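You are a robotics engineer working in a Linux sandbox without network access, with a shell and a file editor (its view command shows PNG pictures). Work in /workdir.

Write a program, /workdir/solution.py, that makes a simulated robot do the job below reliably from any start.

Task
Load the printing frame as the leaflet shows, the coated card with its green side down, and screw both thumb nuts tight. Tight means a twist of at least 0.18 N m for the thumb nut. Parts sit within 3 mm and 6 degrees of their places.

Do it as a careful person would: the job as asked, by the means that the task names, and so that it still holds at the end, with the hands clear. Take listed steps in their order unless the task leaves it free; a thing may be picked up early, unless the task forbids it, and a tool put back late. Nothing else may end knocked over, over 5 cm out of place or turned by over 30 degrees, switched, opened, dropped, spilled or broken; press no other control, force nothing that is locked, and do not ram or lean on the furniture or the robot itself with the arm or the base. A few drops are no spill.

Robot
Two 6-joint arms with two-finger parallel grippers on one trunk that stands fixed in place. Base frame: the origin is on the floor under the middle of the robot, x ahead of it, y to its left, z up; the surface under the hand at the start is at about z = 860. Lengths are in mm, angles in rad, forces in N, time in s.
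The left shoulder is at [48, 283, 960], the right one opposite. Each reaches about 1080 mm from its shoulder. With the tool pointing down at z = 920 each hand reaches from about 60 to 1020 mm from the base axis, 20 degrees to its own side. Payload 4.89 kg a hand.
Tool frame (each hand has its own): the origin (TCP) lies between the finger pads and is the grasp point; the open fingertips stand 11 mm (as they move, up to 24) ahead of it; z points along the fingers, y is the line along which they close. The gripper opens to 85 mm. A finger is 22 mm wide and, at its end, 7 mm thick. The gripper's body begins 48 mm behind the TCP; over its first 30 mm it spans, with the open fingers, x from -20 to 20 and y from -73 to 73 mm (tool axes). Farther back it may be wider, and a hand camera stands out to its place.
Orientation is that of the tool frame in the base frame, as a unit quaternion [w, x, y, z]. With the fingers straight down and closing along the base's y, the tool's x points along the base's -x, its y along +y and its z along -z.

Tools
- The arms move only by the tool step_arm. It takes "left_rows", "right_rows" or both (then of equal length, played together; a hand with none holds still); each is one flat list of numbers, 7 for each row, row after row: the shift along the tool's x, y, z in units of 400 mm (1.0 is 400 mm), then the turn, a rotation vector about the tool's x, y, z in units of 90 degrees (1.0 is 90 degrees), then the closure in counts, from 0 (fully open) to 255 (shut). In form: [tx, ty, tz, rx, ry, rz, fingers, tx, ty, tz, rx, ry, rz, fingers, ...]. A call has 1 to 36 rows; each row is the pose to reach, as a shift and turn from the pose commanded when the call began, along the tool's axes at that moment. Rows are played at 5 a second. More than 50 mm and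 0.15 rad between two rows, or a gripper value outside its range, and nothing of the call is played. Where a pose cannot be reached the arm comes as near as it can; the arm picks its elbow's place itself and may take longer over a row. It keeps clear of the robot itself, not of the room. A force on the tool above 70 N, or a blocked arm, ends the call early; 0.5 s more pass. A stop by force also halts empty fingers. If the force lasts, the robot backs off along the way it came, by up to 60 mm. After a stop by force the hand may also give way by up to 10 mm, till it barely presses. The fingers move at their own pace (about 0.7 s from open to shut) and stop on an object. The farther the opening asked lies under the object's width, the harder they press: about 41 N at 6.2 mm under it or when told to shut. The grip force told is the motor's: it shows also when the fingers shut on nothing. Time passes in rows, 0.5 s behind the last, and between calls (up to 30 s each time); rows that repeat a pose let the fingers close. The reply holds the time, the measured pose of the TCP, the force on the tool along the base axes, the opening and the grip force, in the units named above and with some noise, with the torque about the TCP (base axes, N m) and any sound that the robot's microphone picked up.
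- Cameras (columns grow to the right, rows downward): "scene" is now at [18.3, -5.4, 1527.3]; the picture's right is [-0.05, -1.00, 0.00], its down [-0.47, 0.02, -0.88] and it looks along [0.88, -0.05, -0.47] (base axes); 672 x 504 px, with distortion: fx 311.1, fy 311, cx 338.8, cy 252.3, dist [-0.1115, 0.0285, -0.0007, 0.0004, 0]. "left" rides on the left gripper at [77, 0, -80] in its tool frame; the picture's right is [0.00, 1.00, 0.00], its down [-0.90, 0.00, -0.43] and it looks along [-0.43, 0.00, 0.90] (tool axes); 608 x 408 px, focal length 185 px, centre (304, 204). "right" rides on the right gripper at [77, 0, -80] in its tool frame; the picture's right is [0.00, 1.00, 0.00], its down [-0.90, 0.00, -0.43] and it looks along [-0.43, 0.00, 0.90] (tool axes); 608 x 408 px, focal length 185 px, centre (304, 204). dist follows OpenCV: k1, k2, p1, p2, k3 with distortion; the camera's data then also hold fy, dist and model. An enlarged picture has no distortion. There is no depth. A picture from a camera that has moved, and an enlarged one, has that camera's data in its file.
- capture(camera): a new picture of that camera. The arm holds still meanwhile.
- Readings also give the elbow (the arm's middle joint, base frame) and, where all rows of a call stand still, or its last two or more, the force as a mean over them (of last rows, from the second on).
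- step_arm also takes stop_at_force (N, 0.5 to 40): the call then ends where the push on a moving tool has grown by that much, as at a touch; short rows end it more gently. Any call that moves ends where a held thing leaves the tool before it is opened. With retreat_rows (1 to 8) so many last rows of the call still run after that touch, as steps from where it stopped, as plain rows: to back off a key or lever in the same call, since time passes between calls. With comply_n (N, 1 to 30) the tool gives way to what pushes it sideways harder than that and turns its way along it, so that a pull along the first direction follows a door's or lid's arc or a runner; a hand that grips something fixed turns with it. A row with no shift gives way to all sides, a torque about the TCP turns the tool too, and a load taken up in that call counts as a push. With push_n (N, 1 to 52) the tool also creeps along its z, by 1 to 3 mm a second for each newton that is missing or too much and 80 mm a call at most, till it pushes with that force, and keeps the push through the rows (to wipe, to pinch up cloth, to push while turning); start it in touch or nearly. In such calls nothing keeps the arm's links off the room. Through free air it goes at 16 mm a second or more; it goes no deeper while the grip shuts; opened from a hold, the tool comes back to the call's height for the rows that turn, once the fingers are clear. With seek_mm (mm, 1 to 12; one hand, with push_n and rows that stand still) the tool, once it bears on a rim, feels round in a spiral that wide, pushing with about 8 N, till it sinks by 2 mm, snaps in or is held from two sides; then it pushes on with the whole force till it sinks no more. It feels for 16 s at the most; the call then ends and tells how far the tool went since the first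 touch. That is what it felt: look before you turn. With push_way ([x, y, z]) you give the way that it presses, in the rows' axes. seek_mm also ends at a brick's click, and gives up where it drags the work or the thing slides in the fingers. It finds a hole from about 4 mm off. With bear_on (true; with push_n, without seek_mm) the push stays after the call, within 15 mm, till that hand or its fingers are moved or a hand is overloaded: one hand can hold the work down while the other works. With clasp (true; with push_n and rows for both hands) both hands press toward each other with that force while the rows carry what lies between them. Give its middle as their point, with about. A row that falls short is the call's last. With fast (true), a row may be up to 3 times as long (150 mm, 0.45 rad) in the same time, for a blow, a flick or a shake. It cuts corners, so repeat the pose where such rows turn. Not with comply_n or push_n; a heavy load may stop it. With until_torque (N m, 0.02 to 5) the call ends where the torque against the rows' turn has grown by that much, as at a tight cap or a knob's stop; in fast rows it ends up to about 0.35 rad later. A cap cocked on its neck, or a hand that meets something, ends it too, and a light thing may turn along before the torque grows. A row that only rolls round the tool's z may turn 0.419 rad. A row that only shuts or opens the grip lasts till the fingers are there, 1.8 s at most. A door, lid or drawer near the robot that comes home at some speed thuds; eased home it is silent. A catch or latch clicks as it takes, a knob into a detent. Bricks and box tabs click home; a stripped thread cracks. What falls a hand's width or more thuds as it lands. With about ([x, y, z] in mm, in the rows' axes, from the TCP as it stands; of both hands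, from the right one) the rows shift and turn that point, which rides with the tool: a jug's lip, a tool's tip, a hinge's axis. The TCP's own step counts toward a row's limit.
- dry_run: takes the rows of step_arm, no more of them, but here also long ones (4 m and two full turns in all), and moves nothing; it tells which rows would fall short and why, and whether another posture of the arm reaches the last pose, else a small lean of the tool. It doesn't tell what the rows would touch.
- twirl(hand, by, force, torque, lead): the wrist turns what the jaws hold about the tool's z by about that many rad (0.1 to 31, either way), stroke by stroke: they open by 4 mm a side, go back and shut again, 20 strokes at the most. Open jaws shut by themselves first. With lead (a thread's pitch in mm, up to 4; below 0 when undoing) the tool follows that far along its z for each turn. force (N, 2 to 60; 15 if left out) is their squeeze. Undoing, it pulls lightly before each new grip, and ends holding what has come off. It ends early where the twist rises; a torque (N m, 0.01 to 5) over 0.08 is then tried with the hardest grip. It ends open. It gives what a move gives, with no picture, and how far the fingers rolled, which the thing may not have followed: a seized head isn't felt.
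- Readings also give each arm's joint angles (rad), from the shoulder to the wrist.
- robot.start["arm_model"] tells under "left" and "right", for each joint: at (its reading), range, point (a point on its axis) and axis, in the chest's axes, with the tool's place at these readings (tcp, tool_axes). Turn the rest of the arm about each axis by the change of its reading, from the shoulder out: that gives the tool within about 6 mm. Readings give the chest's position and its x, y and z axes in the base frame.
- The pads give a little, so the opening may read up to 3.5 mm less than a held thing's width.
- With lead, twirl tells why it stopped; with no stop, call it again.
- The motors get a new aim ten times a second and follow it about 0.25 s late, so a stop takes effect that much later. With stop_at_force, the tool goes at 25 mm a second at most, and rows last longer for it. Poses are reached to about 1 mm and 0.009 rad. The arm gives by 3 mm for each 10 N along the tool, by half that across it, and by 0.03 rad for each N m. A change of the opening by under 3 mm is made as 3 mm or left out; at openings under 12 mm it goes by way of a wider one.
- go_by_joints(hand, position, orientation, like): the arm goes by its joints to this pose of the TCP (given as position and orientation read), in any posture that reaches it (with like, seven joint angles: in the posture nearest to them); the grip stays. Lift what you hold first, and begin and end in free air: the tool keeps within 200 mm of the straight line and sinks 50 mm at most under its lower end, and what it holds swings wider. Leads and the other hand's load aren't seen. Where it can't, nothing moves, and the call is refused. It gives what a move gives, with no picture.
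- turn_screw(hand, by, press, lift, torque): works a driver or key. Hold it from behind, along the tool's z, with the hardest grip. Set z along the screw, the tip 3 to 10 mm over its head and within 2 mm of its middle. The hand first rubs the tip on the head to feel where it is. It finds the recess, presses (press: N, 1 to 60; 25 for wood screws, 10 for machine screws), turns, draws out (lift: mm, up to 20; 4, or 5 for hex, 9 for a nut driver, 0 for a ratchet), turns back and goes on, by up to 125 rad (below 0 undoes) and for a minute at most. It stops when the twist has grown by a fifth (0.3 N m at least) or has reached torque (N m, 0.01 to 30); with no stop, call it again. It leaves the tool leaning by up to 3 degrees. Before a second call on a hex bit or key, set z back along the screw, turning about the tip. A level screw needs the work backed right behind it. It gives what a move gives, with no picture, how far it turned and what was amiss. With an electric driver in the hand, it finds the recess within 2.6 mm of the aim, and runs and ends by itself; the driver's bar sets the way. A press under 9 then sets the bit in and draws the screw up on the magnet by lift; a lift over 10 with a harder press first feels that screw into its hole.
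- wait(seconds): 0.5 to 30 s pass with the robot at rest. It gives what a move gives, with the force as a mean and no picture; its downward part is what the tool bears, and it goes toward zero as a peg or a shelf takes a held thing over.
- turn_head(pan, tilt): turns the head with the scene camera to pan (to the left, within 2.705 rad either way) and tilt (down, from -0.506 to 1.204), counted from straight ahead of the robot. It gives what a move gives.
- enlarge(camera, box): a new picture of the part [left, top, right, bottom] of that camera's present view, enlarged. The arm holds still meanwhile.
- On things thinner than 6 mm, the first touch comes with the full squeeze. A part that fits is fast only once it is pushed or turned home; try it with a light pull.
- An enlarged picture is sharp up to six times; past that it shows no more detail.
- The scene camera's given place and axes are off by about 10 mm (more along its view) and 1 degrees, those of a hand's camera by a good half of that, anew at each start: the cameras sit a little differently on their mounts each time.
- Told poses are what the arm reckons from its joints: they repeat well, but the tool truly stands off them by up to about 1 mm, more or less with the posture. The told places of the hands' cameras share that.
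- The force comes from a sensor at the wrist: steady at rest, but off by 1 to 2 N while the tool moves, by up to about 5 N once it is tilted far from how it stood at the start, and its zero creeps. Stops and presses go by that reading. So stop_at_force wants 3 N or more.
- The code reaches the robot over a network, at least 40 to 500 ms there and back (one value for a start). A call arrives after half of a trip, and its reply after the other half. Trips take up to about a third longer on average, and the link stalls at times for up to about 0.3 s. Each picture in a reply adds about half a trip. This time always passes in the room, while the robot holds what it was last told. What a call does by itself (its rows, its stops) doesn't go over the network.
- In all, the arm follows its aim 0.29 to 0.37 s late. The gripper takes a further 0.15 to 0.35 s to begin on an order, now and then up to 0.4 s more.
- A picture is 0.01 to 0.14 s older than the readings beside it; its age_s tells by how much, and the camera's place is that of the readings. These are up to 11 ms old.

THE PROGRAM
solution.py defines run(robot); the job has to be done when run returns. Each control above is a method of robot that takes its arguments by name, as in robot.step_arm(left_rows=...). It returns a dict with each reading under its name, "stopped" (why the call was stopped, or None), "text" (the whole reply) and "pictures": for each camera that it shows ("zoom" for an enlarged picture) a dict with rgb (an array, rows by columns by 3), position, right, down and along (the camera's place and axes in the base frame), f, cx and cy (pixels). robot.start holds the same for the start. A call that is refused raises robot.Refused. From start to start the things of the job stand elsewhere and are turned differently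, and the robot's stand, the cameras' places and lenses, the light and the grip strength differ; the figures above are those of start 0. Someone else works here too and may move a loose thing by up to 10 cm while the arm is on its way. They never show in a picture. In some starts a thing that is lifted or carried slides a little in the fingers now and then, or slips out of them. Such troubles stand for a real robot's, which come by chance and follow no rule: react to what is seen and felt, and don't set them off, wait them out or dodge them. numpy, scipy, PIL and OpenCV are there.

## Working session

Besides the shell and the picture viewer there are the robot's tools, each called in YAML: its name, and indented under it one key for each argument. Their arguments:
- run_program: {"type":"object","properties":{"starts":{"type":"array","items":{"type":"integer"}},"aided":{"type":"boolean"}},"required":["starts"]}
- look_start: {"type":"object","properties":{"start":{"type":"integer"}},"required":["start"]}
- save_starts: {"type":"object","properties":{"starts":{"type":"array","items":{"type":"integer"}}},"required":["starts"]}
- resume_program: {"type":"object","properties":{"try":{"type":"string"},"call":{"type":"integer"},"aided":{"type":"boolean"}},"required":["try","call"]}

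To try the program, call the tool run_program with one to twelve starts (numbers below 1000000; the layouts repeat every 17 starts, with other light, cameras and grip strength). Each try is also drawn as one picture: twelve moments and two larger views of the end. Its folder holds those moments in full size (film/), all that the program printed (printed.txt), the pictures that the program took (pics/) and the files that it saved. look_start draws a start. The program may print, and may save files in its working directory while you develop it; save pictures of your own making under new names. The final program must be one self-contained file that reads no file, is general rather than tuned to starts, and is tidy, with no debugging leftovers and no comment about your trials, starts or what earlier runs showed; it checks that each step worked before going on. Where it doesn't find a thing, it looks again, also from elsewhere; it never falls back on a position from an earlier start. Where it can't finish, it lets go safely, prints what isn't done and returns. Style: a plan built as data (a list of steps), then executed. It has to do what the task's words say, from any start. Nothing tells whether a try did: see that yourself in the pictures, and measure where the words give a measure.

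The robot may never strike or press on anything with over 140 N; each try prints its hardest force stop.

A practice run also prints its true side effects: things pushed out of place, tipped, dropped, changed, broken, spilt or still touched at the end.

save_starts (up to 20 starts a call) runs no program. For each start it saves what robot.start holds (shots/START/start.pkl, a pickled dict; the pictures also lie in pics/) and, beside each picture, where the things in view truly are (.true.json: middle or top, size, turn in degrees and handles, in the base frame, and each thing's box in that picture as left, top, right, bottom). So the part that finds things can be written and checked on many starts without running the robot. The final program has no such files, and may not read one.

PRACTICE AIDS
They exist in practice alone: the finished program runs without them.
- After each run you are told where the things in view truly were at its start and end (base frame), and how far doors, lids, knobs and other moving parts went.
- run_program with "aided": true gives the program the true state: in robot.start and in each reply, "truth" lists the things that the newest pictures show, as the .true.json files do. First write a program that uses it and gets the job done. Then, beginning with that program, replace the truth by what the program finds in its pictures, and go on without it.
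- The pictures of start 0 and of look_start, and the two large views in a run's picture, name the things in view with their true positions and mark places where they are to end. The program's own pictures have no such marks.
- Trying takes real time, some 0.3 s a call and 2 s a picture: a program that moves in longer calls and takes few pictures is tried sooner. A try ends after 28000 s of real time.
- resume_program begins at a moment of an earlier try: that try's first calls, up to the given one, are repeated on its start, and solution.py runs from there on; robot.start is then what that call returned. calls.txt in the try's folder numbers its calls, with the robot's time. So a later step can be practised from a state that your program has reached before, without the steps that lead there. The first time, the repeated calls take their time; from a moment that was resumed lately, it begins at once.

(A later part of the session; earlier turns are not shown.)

```bash
cd /workdir/dev; ls; wc -l p*.py; cat build.sh; ls ../runs | tail -20
```

```text
build.sh
cal.pkl
col.py
col2.py
collect.py
data.py
debug.py
k1.py
kin.py
lib0.py
meas.py
mont.py
p1_base.py
p2_arm.py
p3_kit.py
p4_vision.py
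p5_plan.py
p6_job.py
r1.py
res.py
sub.py
t1.py
t2.py
t3.py
t4.py
t5.py
t6.py
t7.py
v0.py
v1.py
v2.py
v3.py
v4.py
v5.py
v6.py
w0.py
w1.py
w10.py
w2.py
w3.py
w4.py
w5.py
w6.py
w7.py
w8.py
w9.py
x_drag.py
x_drop.py
x_pinch.py
   96 p1_base.py
  143 p2_arm.py
  209 p3_kit.py
  265 p4_vision.py
  219 p5_plan.py
  525 p6_job.py
 1457 total
#!/bin/bash
# build.sh [final | dev [extra.py ...]]
cd /workdir/dev
cat p1_base.py p2_arm.py p3_kit.py p4_vision.py p5_plan.py p6_job.py > ../solution.py
if [ "$1" != final ]; then shift; cat debug.py "$@" >> ../solution.py; fi
python -m py_compile ../solution.py && wc -l ../solution.py
021_start4
022_start4
023_start4
024_start4
025_start4
025_start5
025_start6
026_start6
027_start10
027_start1003
027_start1004
027_start1005
027_start1008
027_start1009
027_start1011
027_start1012
027_start1016
027_start1017
027_start16
027_start32
```

```bash
cd /workdir/dev; cat p1_base.py p2_arm.py p3_kit.py
```

```text
"""Load the printing frame and screw its two thumb nuts tight.

Lengths are in mm and angles in degrees unless a name says otherwise.  A pose is a 4 x 4 matrix.
A flat part has x across it, y along it and z out of its upper face; a nut has z out of its head.
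"""
from collections import namedtuple
from dataclasses import dataclass
from functools import cache, cached_property
from itertools import cycle, product

import cv2
import numpy as np
from scipy import ndimage
from scipy.optimize import least_squares
from scipy.spatial.transform import Rotation
from scipy.special import expit

X, Y, Z = np.eye(3)


class Trouble(Exception):
    """A step did not work out."""


# ---------------------------------------------------------------- geometry

def unit(v):
    return np.asarray(v, float) / np.linalg.norm(v, axis=-1, keepdims=True)


def pose(position=(0, 0, 0), axes=np.eye(3)):
    result = np.eye(4)
    result[:3, :3], result[:3, 3] = axes, position
    return result


def shift(x=0.0, y=0.0, z=0.0):
    return pose((x, y, z))


def spin(rotation_vector):
    return pose(axes=cv2.Rodrigues(np.array(rotation_vector, float))[0])


def turn(axis, degrees):
    return spin(np.asarray(axis) * np.radians(degrees))


def inverse(a):
    return pose(-a[:3, :3].T @ a[:3, 3], a[:3, :3].T)


def apply(a, points):
    return np.asarray(points, float) @ a[:3, :3].T + a[:3, 3]


def rotation_vector(a):
    return Rotation.from_matrix(a[:3, :3]).as_rotvec()


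def nudged(a, change):
    """The pose a, shifted by change[:3] and turned by change[3:] (rad) in its own axes."""
    return a @ pose(change[:3]) @ spin(change[3:])


def gap(a, b):
    """Distance and angle between two poses."""
    between = inverse(a) @ b
    return np.linalg.norm(between[:3, 3]), np.degrees(np.linalg.norm(rotation_vector(between)))


def angle(u, v):
    return np.degrees(np.arccos(np.clip(unit(u) @ unit(v), -1, 1)))


def yaw_of(a):
    return np.degrees(np.arctan2(-a[0, 1], a[1, 1]))


def levelled(a):
    return pose(a[:3, 3]) @ turn(Z, yaw_of(a))


def upright(position, axis):
    """The pose at a position whose z is swung the shortest way onto an axis."""
    side = np.cross(Z, axis)
    swing = turn(unit(side) if np.linalg.norm(side) > 1e-9 else X, angle(Z, axis))
    return pose(position) @ swing


def pointing_down(yaw, lean=0.0):
    """Tool axes.  A positive lean swings the fingers toward the camera's side, raising the camera."""
    return turn(Z, yaw) @ turn(Y, 180 + lean)


OVER, HALF_TURN = turn(Y, 180), turn(Z, 180)


# ---------------------------------------------------------------- arms

UPPER_ARM, FOREARM, WRIST_LINK, HAND_LENGTH, ARM_OFFSET = 425.0, 392.2, 99.7, 242.1, 133.3
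FULL_OPENING, PAD_HALF = 85.3, 11.0
SQUEEZE, FIRM_SQUEEZE, GRIP_ROOM = 3.5, 7.0, 10.0
ARM_GIVE = 0.15  # mm for each newton across the tool


def fingertip_lead(opening):
    """How far the fingertips stand ahead of the tool's origin."""
    return np.sqrt(57.5 ** 2 - (opening / 2 - 5.5) ** 2) - 33.0


def closing_advance(width):
    """How far the fingertips move ahead while they close on a thing."""
    return fingertip_lead(width) - fingertip_lead(width + GRIP_ROOM)


def swing_and_roll(tool):
    """Split tool axes into a swing away from straight down and a yaw about the vertical."""
    swing = upright((0, 0, 0), -tool[:3, 2])
    return rotation_vector(swing), yaw_of(inverse(swing) @ tool)


def poses_between(start, end, extra_roll, step, step_angle):
    (swing0, roll0), (swing1, roll1) = swing_and_roll(start), swing_and_roll(end)
    roll = (roll1 - roll0 + 180) % 360 - 180 + extra_roll
    sweep = np.degrees(np.linalg.norm(swing1 - swing0))
    travel = end[:3, 3] - start[:3, 3]
    sweep = np.hypot(sweep, roll) + 0.4 * min(sweep, abs(roll))
    count = int(np.ceil(max(np.linalg.norm(travel) / step, sweep / step_angle, 1)))
    return [pose(start[:3, 3] + travel * t) @ spin(swing0 + (swing1 - swing0) * t)
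            @ pointing_down(roll0 + roll * t) for t in np.arange(1, count + 1) / count]


class Arm:
    """One arm with its gripper: reach, paths and readings."""

    def __init__(self, robot, name, readings):
        self.robot, self.name, self.readings = robot, name, readings
        self.side = 1 if name == "left" else -1
        self.shoulder = np.add(robot.start["arm_model"][name]["point"][0], readings["chest position"])
        self.opening = FULL_OPENING

    @property
    def tool(self):
        w, x, y, z = self.readings[f"{self.name}_orientation"]
        return pose(self.readings[f"{self.name}_position"], Rotation.from_quat([x, y, z, w]).as_matrix())

    @property
    def width(self):
        return self.readings[f"{self.name}_width"]

    @property
    def force(self):
        return np.array(self.readings[f"{self.name}_wrist_force"])

    def holds(self, width):
        return abs(self.width - width) < 1.9 and self.readings[f"{self.name}_grasp_force"] > 3

    def heading(self, point):
        """The direction from the shoulder to a point."""
        dx, dy = (np.asarray(point) - self.shoulder)[:2]
        return np.degrees(np.arctan2(dy, dx))

    def posture(self, tool):
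        """Reach to spare (mm), the wrist's bend and its roll at a tool pose."""
        wrist = tool[:3, 3] - HAND_LENGTH * tool[:3, 2] - self.shoulder
        radius = max(np.hypot(wrist[0], wrist[1]), ARM_OFFSET)
        pan = np.arctan2(wrist[1], wrist[0]) + self.side * np.arcsin(ARM_OFFSET / radius)
        inward = self.side * np.array([np.sin(pan), -np.cos(pan), 0.0])
        link = self.side * unit(np.cross(inward, tool[:3, 2]))
        stretch = np.linalg.norm(wrist - WRIST_LINK * link - ARM_OFFSET * inward)
        roll = np.degrees(np.arctan2(link @ tool[:3, 1], -link @ tool[:3, 0]))
        return min(UPPER_ARM + FOREARM - stretch, stretch - 200), angle(inward, tool[:3, 2]), roll

    def reaches(self, *tools, spare=10.0):
        return all(reach > spare and 20 < bend < 155 and abs(roll) < 163
                   for reach, bend, roll in map(self.posture, tools))

    def within_reach(self, tool):
        """The tool pose, drawn back toward the shoulder as far as the arm needs."""
        back = -unit((tool[:3, 3] - self.shoulder) * (1, 1, 0))
        poses = (pose(retreat * back) @ tool for retreat in range(0, 500, 5))
        return next((p for p in poses if self.reaches(p, spare=5)), tool)

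    def path(self, start, end, step, step_angle):
        """Poses along a straight line, rolling whichever way the wrist allows."""
        for extra_roll in (0, -360, 360):
            poses = poses_between(start, end, extra_roll, step, step_angle)
            reach, bend, roll = np.array([self.posture(p) for p in [start] + poses]).T
            if reach[1:].min() > 1 and bend.min() > 10 and np.abs(roll[1:]).max() < 171 \
                    and np.abs(np.diff(roll)).max() < 45:
                return poses
        raise Trouble(f"the {self.name} arm has no way to {end[:3, 3].round()}")

    def play(self, rows, **options):
        """Play (pose, opening) rows.  Returns why the arm stopped early, or None."""
        origin = self.tool
        while rows:
            numbers = []
            for tool, opening in rows[:36]:
                change = inverse(origin) @ tool
                swing = rotation_vector(change)
                if numbers and np.linalg.norm(swing) > 2.8:
                    break
                closure = np.clip(255 * (1 - opening / FULL_OPENING), 0, 255)
                numbers += [*(change[:3, 3] / 400), *(swing / (np.pi / 2)), closure]
            origin, self.opening = rows[len(numbers) // 7 - 1]
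            rows = rows[len(numbers) // 7:]
            reply = self.robot.step_arm(**{f"{self.name}_rows": [float(n) for n in numbers]}, **options)
            self.readings.update(reply)
            if reply["stopped"]:
                return reply["stopped"]
        return None

    def move(self, *targets, step=40.0, step_angle=8.0, opening=None, **options):
        """Go through the targets in straight lines.  Returns why the arm stopped early, or None."""
        poses = [self.tool]
        for target in targets:
            poses += self.path(poses[-1], target, step, step_angle)
        opening = self.opening if opening is None else opening
        return self.play([(p, opening) for p in poses[1:] + poses[-1:]], **options)

    def go(self, *targets, within=3.0, **options):
        """Move through free air and make sure of arriving."""
        stopped = self.move(*targets, **options)
        for _ in range(3):
            distance, degrees = gap(self.tool, targets[-1])
            if stopped or distance > 12 or (distance < within and degrees < 1.0):
                break
            stopped = self.move(targets[-1])
        if stopped or gap(self.tool, targets[-1])[0] > 3 + within:
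            raise Trouble(f"the {self.name} hand did not arrive: {stopped}")

    def feel(self, target, force=4.0, step=2.0):
        """Creep toward a target.  Returns whether something was touched on the way."""
        return self.move(target, step=step, step_angle=2.0, stop_at_force=force) is not None

    def fingers(self, opening):
        self.play([(self.tool, opening)])


# ---------------------------------------------------------------- shapes

def box(xs, ys, zs):
    """A box as (pose of its middle, half sizes)."""
    return pose(np.mean([xs, ys, zs], axis=1)), np.ptp([xs, ys, zs], axis=1) / 2


def carried(by, boxes):
    return [(by @ middle, half) for middle, half in boxes]


def corners(boxes):
    return np.vstack([apply(middle, np.array(list(product((-1, 1), repeat=3))) * half) for middle, half in boxes])


def crossings(origins, directions, boxes, margin=0.0):
    """Where rays enter and leave each box (boxes x rays); they miss it where enter > leave."""
    middles, halves = np.array([m for m, _ in boxes]), np.array([h for _, h in boxes])[:, None] + margin
    start = (np.atleast_2d(origins) - middles[:, None, :3, 3]) @ middles[:, :3, :3]
    along = np.atleast_2d(directions) @ middles[:, :3, :3] + 1e-9
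    low, high = (-halves - start) / along, (halves - start) / along
    return np.minimum(low, high).max(axis=2), np.maximum(low, high).min(axis=2)


def height_under(points, boxes, margin=0.0):
    """The top of whatever stands at the points' places on the bench."""
    enter, leave = crossings(np.asarray(points) * (1, 1, 0), Z, boxes, np.array([margin, margin, 0]))
    return np.where(enter < leave, leave, 0).max(axis=0)


def hand_boxes(opening):
    """The pads, knuckles, links and palm of a gripper, in its tool frame."""
    lead, half = fingertip_lead(opening), opening / 2
    boxes = [box((-20, 20), (-73, 73), (-78, -48))]
    for side in (-1, 1):
        boxes += [box((-PAD_HALF, PAD_HALF), (side * half, side * (half + 7)), (lead - 38, lead)),
                  box((-8, 8), (side * (half + 5), side * (half + 15)), (lead - 48, lead - 14)),
                  box((-17, 17), (side * (half - 6), side * (half + 28)), (-50, lead - 37))]
    return boxes


WRIST_BOXES = [box((-42, 42), (-45, 45), (-190, -78)), box((40, 95), (-25, 25), (-110, -70)),
               box((-60, 60), (-60, 60), (-300, -190))]


@cache
def hand_points(width):
    """Points on the edges of a hand that holds this width, and of the same hand just before it closes."""
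    opened = carried(shift(z=closing_advance(width)), hand_boxes(width + GRIP_ROOM))
    edges = np.array([np.roll(point, k) for point in product(np.linspace(-1, 1, 21), (-1, 1), (-1, 1))
                      for k in range(3)])
    return np.vstack([apply(middle, edges * half) for middle, half in hand_boxes(width) + opened + WRIST_BOXES])


def outline_edges(outline, z, up=1, spacing=1.5):
    """Points on a closed, level edge: rows of position, direction and the two faces' normals."""
    rows = []
    for a, b in zip(outline, np.roll(outline, -1, axis=0)):
        along = unit(np.append(np.subtract(b, a), 0))
        count = max(int(np.linalg.norm(np.subtract(b, a)) / spacing), 1)
        rows += [(np.append(a + np.subtract(b, a) * t, z), along, up * Z, np.cross(along, Z))
                 for t in (np.arange(count) + 0.5) / count]
    return np.array(rows)


def rectangle(half_x, half_y):
    return np.array([(half_x, -half_y), (half_x, half_y), (-half_x, half_y), (-half_x, -half_y)])


def circle(radius, y=0.0, count=16):
    turns = np.arange(count) * 2 * np.pi / count
    return np.column_stack([np.cos(turns), np.sin(turns)]) * radius / np.cos(np.pi / count) + (0, y)


# ---------------------------------------------------------------- the kit

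STUD_PLACES, STUD_RADIUS, STUD_HEIGHT = (-56.0, 56.0), 3.0, 21.0
PITCH, FREE_THREAD = 1.0, 6.0  # a nut set on its stud is this far over the bar
FRAME_HEIGHT, BOARD_THICKNESS, RAIL_HEIGHT = 18.0, 8.0, 10.0
FRAME_HALF, POCKET_HALF, NOTCH_HALF, NOTCH_DEPTH = (46.0, 70.0), (29.2, 43.2), 13.5, 12.0
BOARD = box((-165, 75), (-320, 300), (-FRAME_HEIGHT - BOARD_THICKNESS, -FRAME_HEIGHT))
BENCH = box((-600, 400), (-900, 900), (-60, -FRAME_HEIGHT - BOARD_THICKNESS))

# How far the pads reach down a plate's edge; upright, they need more of it than their leaning corners do.
BITE, UPRIGHT_BITE = 4.5, 3.3

# tool: the tool's pose on the part; spare: how much higher the fingers may stay and still hold it.
Grip = namedtuple("Grip", "cost tool spare")


@dataclass(eq=False)
class Part:
    """A thing of the kit.  Its seat is the height of its middle over the frame's top."""
    name: str
    size: tuple
    colours: tuple
    seat: float = 0.0
    wrong_side: str = None
    holes: tuple = ()
    glossy: bool = False
    squeeze: float = SQUEEZE
    rail: tuple = ((-17.5, 17.5), (19, 25))
    pose: np.ndarray = None
    home: np.ndarray = None
    solid_depth = 30.0

    @property
    def body(self):
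        return [(np.eye(4), np.array(self.size) / 2)]

    @property
    def face_height(self):
        return self.size[2] / 2

    @property
    def faces(self):
        return [(self.colours, np.eye(4))] + ([((self.wrong_side,), OVER)] if self.wrong_side else [])

    def underside(self, room=(0, 0)):
        """A grid of points on the part's lower face, widened by some room across and along it."""
        halves = np.add(self.size[:2], np.multiply(room, 2)) / 2
        return np.array(list(product(*(np.linspace(-half, half, int(half / 3) + 2) for half in halves),
                                     [-self.size[2] / 2])))

    @property
    def rails(self):
        """The two rails that the part lies on at first, about a point on the board."""
        return [box(self.rail[0], np.multiply(self.rail[1], end), (0, RAIL_HEIGHT)) for end in (-1, 1)]

    @property
    def entry(self):
        """How far over its seat the part meets the pocket or the studs that guide it."""
        return (STUD_HEIGHT if self.holes else 0) - self.seat + self.face_height

    @cached_property
    def grips(self):
        """Grips across the part's width, from either face."""
        grips = []
        offsets = {sign * offset for sign in (-1, 1) for offset in (0, 1, 2, 3, 4, 6, 12, 20, 30)}
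        for (_, side), yaw, lean, offset in product(self.faces, (-90, 90), range(-24, 31, 6), offsets):
            bite = BITE + 0.1 * abs(lean)
            tips = shift(0, offset, self.face_height - bite + PAD_HALF * np.sin(np.radians(abs(lean))))
            tool = side @ tips @ pointing_down(yaw, lean) @ shift(z=-fingertip_lead(self.size[0]))
            spare = bite - max(0.4 * self.size[2] + 0.5 + 0.03 * abs(lean), 0 if lean else UPRIGHT_BITE)
            grips.append(Grip(0.1 * max(lean, -2 * lean) + 0.1 * abs(offset), tool, spare))
        return sorted(grips, key=lambda grip: grip.cost)

    @cached_property
    def edges(self):
        outlines = [rectangle(self.size[0] / 2, self.size[1] / 2)] + [circle(4.0, y)[::-1] for y in self.holes]
        return np.vstack([outline_edges(outlines[0], -self.face_height, -1)]
                         + [outline_edges(outline, self.face_height) for outline in outlines])


class Frame(Part):
    """The printing frame; its origin is the middle of its top."""
    face_height, solid_depth = 0.0, 16.0

    @property
    def body(self):
        (outer_x, outer_y), (inner_x, inner_y) = FRAME_HALF, POCKET_HALF
        boxes = [box((-outer_x, outer_x), (-outer_y, outer_y), (-FRAME_HEIGHT, -NOTCH_DEPTH - 2))]
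        for side, y in zip((-1, 1), STUD_PLACES):
            boxes += [box((-outer_x, outer_x), (side * inner_y, side * outer_y), (-FRAME_HEIGHT, 0)),
                      box((side * inner_x, side * outer_x), (-inner_y, inner_y), (-FRAME_HEIGHT, -NOTCH_DEPTH)),
                      box((-STUD_RADIUS, STUD_RADIUS), (y - STUD_RADIUS, y + STUD_RADIUS), (0, STUD_HEIGHT))]
            boxes += [box((side * inner_x, side * outer_x), (end * NOTCH_HALF, end * inner_y), (-FRAME_HEIGHT, 0))
                      for end in (-1, 1)]
        return boxes

    @cached_property
    def edges(self):
        (outer_x, outer_y), (inner_x, inner_y) = FRAME_HALF, POCKET_HALF
        right = [(inner_x, inner_y), (inner_x, NOTCH_HALF), (outer_x, NOTCH_HALF), (outer_x, outer_y)]
        half = np.vstack([right, np.multiply(right, (-1, 1))[::-1]])
        return np.vstack([outline_edges(half, 0), outline_edges(-half, 0)]
                         + [outline_edges(circle(2.0, y), STUD_HEIGHT) for y in STUD_PLACES])


class Nut(Part):
    """A thumb nut; its origin is the middle of its head."""
    face_height = 0.0
    HEAD_HALF, HUB_END = 4.75, -10.25
    RINGS = np.array([(12.2, HEAD_HALF), (12.75, 3.7), (12.75, -3.7), (12.2, -HEAD_HALF), (7.0, HUB_END)])

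    @property
    def body(self):
        return [box((-12, 12), (-12, 12), (-self.HEAD_HALF, self.HEAD_HALF)), box((-6, 6), (-6, 6), (self.HUB_END, 0))]

    @property
    def entry(self):
        return STUD_HEIGHT - self.seat - self.HUB_END

    @cached_property
    def grips(self):
        """Grips across the head, from all round."""
        grips = []
        for yaw, lean, offset in product(range(0, 360, 15), range(-180, 180, 10), (0, -4, 4)):
            tool = pointing_down(yaw, lean) @ shift(offset, 0, 5.5 - fingertip_lead(self.size[0]))
            grips.append(Grip(0.05 * abs(lean - 20) + 0.3 * abs(offset), tool, 3.0))
        return sorted(grips, key=lambda grip: grip.cost)

    def extent(self, axis, directions):
        """How far the nut reaches from its origin in each direction."""
        along = np.asarray(directions) @ axis
        across = np.sqrt(np.maximum(1 - along ** 2, 1e-4))
        return np.max(np.multiply.outer(across, self.RINGS[:, 0]) + np.multiply.outer(along, self.RINGS[:, 1]), axis=-1)
```

```bash
cd /workdir/dev; cat p5_plan.py
```

```text
# ---------------------------------------------------------------- planning

# drop: from how high the part may be let go; entry: how far over the pose it meets what guides it.
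Goal = namedtuple("Goal", "cost kind pose drop entry")
# The room left round the fingers when a grip is chosen, and what will do once the part is in the hand.
PLANNED_MARGIN, LEAST_MARGIN = 1.2, -0.6


def kit():
    plate = (56, 84, 3)
    return [Part("glass pane", plate, ("teal",), -12.5),
            Part("negative", (56, 84, 2), ("black", "white"), -10.0, glossy=True),
            Part("coated card", plate, ("cream",), -7.5, wrong_side="green"),
            Part("felt pad", plate, ("red",), -4.5),
            Part("pressure back", (56, 84, 6), ("orange",), 0.0),
            Part("pressure bar", (20, 134, 4), ("steel",), 5.0, holes=STUD_PLACES, squeeze=FIRM_SQUEEZE,
                 rail=((-14.5, 14.5), (26, 34))),
            Nut("first nut", (26, 26, 15), ("brass",), 23.25, squeeze=FIRM_SQUEEZE),
            Nut("second nut", (26, 26, 15), ("brass",), 23.25, squeeze=FIRM_SQUEEZE)]


class Bench:
    """What is known to stand where, and how a part can get from there to its seat."""

    def __init__(self):
        self.frame = Frame("frame", (92, 140, 18), ("mahogany",))
        self.parts = kit()
        self.nuts = [part for part in self.parts if isinstance(part, Nut)]

    def part(self, name):
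        return next(part for part in self.parts if part.name == name)

    @property
    def studs(self):
        return [self.frame.pose @ shift(y=y) for y in STUD_PLACES]

    def move_frame(self, at):
        """Take a new measure of the frame; what lies on its board goes along."""
        for part in self.parts:
            if part.pose is not None and self.frame.pose is not None:
                part.pose = at @ inverse(self.frame.pose) @ part.pose
        self.frame.pose = at

    def note_rails(self, part):
        on_board = inverse(self.frame.pose) @ part.pose
        if abs(on_board[2, 3] - part.face_height + FRAME_HEIGHT - RAIL_HEIGHT) < 5 and abs(on_board[2, 2]) > 0.99:
            part.home = levelled(on_board)
            part.home[2, 3] = -FRAME_HEIGHT

    def bodies(self, but):
        return [piece for part in self.parts + [self.frame] if part is not but and part.pose is not None
                for piece in carried(part.pose, part.body)]

    def obstacles(self, but):
        rails = [rail for part in self.parts if part.home is not None for rail in carried(part.home, part.rails)]
        return carried(self.frame.pose, [BENCH, BOARD] + rails) + self.bodies(but)

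    def settled(self, part, at):
        """About where a part comes to lie that falls from a pose."""
        if self.frame.pose is None or part is self.frame:
            return at
        ground = height_under(apply(at, part.underside()), self.obstacles(part)).mean()
        return shift(z=ground + part.size[2] / 2 + 3 - at[2, 3]) @ levelled(at)

    def is_near_frame(self, at):
        return self.frame.pose is not None and np.linalg.norm((at - self.frame.pose)[:2, 3]) < 100

    def beyond_board(self, points):
        """How far points lie outside the board, not counting the clear bench toward the robot."""
        on_board = apply(inverse(self.frame.pose @ BOARD[0]), points)
        return np.maximum(on_board[..., 0] - BOARD[1][0], abs(on_board[..., 1]) - BOARD[1][1])

    def brass_things(self, but):
        """The studs and the other nut, which a picture may merge with a nut."""
        studs = carried(self.frame.pose, [box((-3, 3), (y - 3, y + 3), (0, STUD_HEIGHT)) for y in STUD_PLACES])
        return studs + [piece for nut in self.nuts if nut is not but and nut.pose is not None
                        for piece in carried(nut.pose, nut.body)]

    def nearest_stud(self, nut):
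        return min(self.studs, key=lambda stud: gap(stud, nut.pose)[0])

    def is_seated(self, part):
        if isinstance(part, Nut):
            error = inverse(self.nearest_stud(part) @ shift(z=part.seat)) @ part.pose
            return np.linalg.norm(error[:2, 3]) < 3 and error[2, 3] < 4.5 and angle(error[:3, 2], Z) < 16
        error = inverse(self.frame.pose @ shift(z=part.seat)) @ part.pose
        return (np.linalg.norm(error[:2, 3]) < 4 and error[2, 3] < 0.6 * part.entry + 1.4
                and abs((yaw_of(error) + 90) % 180 - 90) < 3 and angle(error[:3, 2], Z) < 0.42 * part.entry)

    def free_place(self, obstacles, room):
        """A bare place on the board in front of the frame, or None."""
        for y in sorted(range(-250, 251, 10), key=abs):
            place = self.frame.pose @ shift(-115, y, -FRAME_HEIGHT)
            if height_under(place[:3, 3], obstacles, room)[0] < place[2, 3] + 1:
                return [place]
        return []

    def goals(self, part):
        """The part's seat, and after it the places where it can be left to be gripped anew."""
        frame, obstacles = self.frame.pose, self.obstacles(part)
        if isinstance(part, Nut):
            taken = [nut.pose[:3, 3] for nut in self.nuts if nut is not part and nut.pose is not None]
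            places = [Goal(0, "seat", stud @ shift(z=part.seat), 5, part.entry) for stud in self.studs
                      if all(np.linalg.norm((stud[:3, 3] - other)[:2]) > 10 for other in taken)]
            for place in self.free_place(obstacles, 35):
                places += [Goal(20, "rest", place @ shift(z=-part.HUB_END), 3.5, 0),
                           Goal(40, "rest", place @ shift(z=part.size[0] / 2) @ turn(Y, -90), 3.5, 0)]
            return [goal._replace(pose=goal.pose @ turn(Z, yaw)) for goal in places for yaw in range(0, 360, 15)]

        ends = (np.eye(4), HALF_TURN)
        goals = [Goal(0, "seat", frame @ shift(z=part.seat) @ end, min(part.entry, 11), part.entry)
                 for end in ends[:len(part.faces)]]
        if part.wrong_side:
            between = shift(frame[0, 3] - 250, 0, frame[2, 3] + 65)
            goals += [Goal(5, "other hand", between @ turn(X, tilt) @ end, 2, 0) for tilt in (-90, 90) for end in ends]
        rests = [(20, frame @ other.home @ shift(z=RAIL_HEIGHT)) for other in self.parts
                 if other.home is not None and other.rail == part.rail]
        rests += [(40, place) for place in self.free_place(obstacles, 48)]
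        for (cost, rest), end, (_, side) in product(rests, ends, part.faces):
            at = rest @ shift(z=part.face_height) @ end @ side
            if height_under(apply(at, part.edges[::4, 0]), obstacles, 3.0).max() < rest[2, 3] + 1:
                goals.append(Goal(cost + 2 * (end is HALF_TURN), "rest", at, 6, 0))
        return goals

    def fit_hand(self, hand, tool, width, obstacles, margin):
        """How far the hand must stay over a pose, and how awkward that pose is; None if it is out of the question."""
        if tool[2, 2] > -0.3 or not hand.reaches(tool, shift(z=20) @ tool, spare=6 + 5 * margin):
            return None
        points = apply(tool, hand_points(width))
        heights = points[:, 2] - self.frame.pose[2, 3]
        overhang = np.max(self.beyond_board(points[heights < 90]), initial=0)
        near = [(middle, half) for middle, half in obstacles
                if np.linalg.norm((middle - tool)[:2, 3]) < np.linalg.norm(half) + 160]
        low = points[heights < 35]
        rise, wary_rise = (np.max(height_under(low, near, room) - low[:, 2], initial=0) for room in (margin, margin + 1))
        roll = max(abs(hand.posture(tool)[2]) - 100, 0)
        return rise, 0.3 * wary_rise + 0.05 * overhang + 3 * (1 + tool[2, 2]) + 10 * abs(tool[2, 1]) + roll / 30

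    def best_goal(self, hand, part, grip, goals, obstacles, margin, limit=np.inf):
        """The cheapest goal for a hand that has the part by this grip: (cost, goal or None)."""
        best = (limit, None)
        for goal in goals:
            tool = goal.pose @ grip
            if goal.cost >= best[0] or (goal.kind == "other hand" and not offers(hand, tool, goal.pose, part)):
                continue
            fit = self.fit_hand(hand, tool, part.size[0], obstacles, margin)
            if fit and fit[0] <= goal.drop - 1.5 * margin and goal.cost + fit[1] < best[0]:
                best = (goal.cost + fit[1], goal)
        return best

    def best_grip(self, part, hands, allowed=lambda tool: True):
        """The hand and the grip that bring the part nearest to its seat; the first hand is preferred."""
        goals, obstacles = self.goals(part), self.obstacles(part)
        sunk = height_under(part.pose[:3, 3], obstacles, -3.0)[0] + part.face_height - part.pose[2, 3]
        at = shift(z=np.clip(sunk, 0, 3)) @ part.pose
        best = (np.inf, None, None)
        for grip, hand in product(part.grips, hands):
            cost, tool = grip.cost + 2 * hands.index(hand), at @ grip.tool
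            if cost >= best[0] or not allowed(tool):
                continue
            fit = self.fit_hand(hand, tool, part.size[0], obstacles, PLANNED_MARGIN)
            if fit and fit[0] <= max(grip.spare - 15 * abs(tool[2, 1]), 0):
                cost += fit[1] + 2 * fit[0] / grip.spare
                held = inverse(at) @ shift(z=fit[0]) @ tool
                onward, goal = self.best_goal(hand, part, held, goals, obstacles, PLANNED_MARGIN, best[0] - cost)
                if goal:
                    best = (cost + onward, hand, grip)
        if best[1] is None:
            raise Trouble(f"there is no room to grip the {part.name}")
        return best[1:]

    def way_to_flat(self, part):
        """The shortest slide, nowhere uphill and by choice square to an edge, that leaves a part lying flat with room for the fingers."""
        obstacles = self.obstacles(part)
        at = part.pose @ (OVER if part.pose[2, 2] < 0 else np.eye(4))
        points, surroundings = apply(at, part.underside()), apply(levelled(at), part.underside((20, 6)))
        start = height_under(points, obstacles, 2.0)
        ways = []
        for heading in np.arange(0, 360, 22.5):
            heights = start
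            for distance in range(5, 141, 5):
                way = distance * turn(Z, yaw_of(at) + heading)[:3, 0]
                limits = np.minimum(np.maximum(points[:, 2] + 2.5, start), heights.max())
                heights = height_under(points + way, obstacles, 2.0)
                if (heights > limits + 0.5).any() or self.beyond_board(at[:3, 3] + way) > 0:
                    break
                if np.ptp(height_under(surroundings + way, obstacles, 2.0)) < 1:
                    ways.append((distance * (1.5 if heading % 90 else 1), way))
                    break
        if not ways:
            raise Trouble(f"the {part.name} is hemmed in")
        return min(ways, key=lambda item: item[0])[1]

    def best_shove(self, part, hands):
        """Push a part by its rear edge if shut fingers can get at that, else drag it by pressing on its face.

        Returns the hand, its first and last pose, and whether it presses.
        """
        way, obstacles = self.way_to_flat(part), self.obstacles(part)
        ahead, outline = unit(way), apply(part.pose, part.edges[:, 0]) - part.pose[:3, 3]
        in_line = outline[abs(np.cross(outline, ahead)[:, 2]) < 4]
        behind = in_line[np.argmin(in_line @ ahead - in_line[:, 2])] - 18 * ahead - 8 * Z
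        contacts = ((behind, way + 10 * ahead, 6.5, False), (part.size[2] / 2 * Z, way + 4 * ahead, 1.0, True))
        for (tip, run, spare, pressing), lean, hand, yaw in product(contacts, (-15, 15, -30), hands, (90, -90, 0, 180)):
            tool = (pose(part.pose[:3, 3] + tip) @ pointing_down(np.degrees(np.arctan2(way[1], way[0])) + yaw, lean)
                    @ shift(np.sign(lean) * PAD_HALF, 0, -fingertip_lead(0)))
            fits = [self.fit_hand(hand, pose(run * t) @ tool, 0, obstacles, 0.5) for t in np.linspace(0, 1, 7)]
            if all(fits) and max(fits)[0] < spare:
                tool = shift(z=max(fits)[0]) @ tool
                return hand, tool, pose(run) @ tool, pressing
        raise Trouble(f"there is no room to shove the {part.name}")


def offers(hand, tool, at, part):
    """Whether a hand holds an upright card by its upper end, with its right face to the other hand."""
    tips = apply(tool, (0, 0, fingertip_lead(part.size[0])))
    return tips[2] > at[2, 3] + 26 and at[1, 2] * hand.side < 0 and tool[1, 2] * hand.side < 0
```

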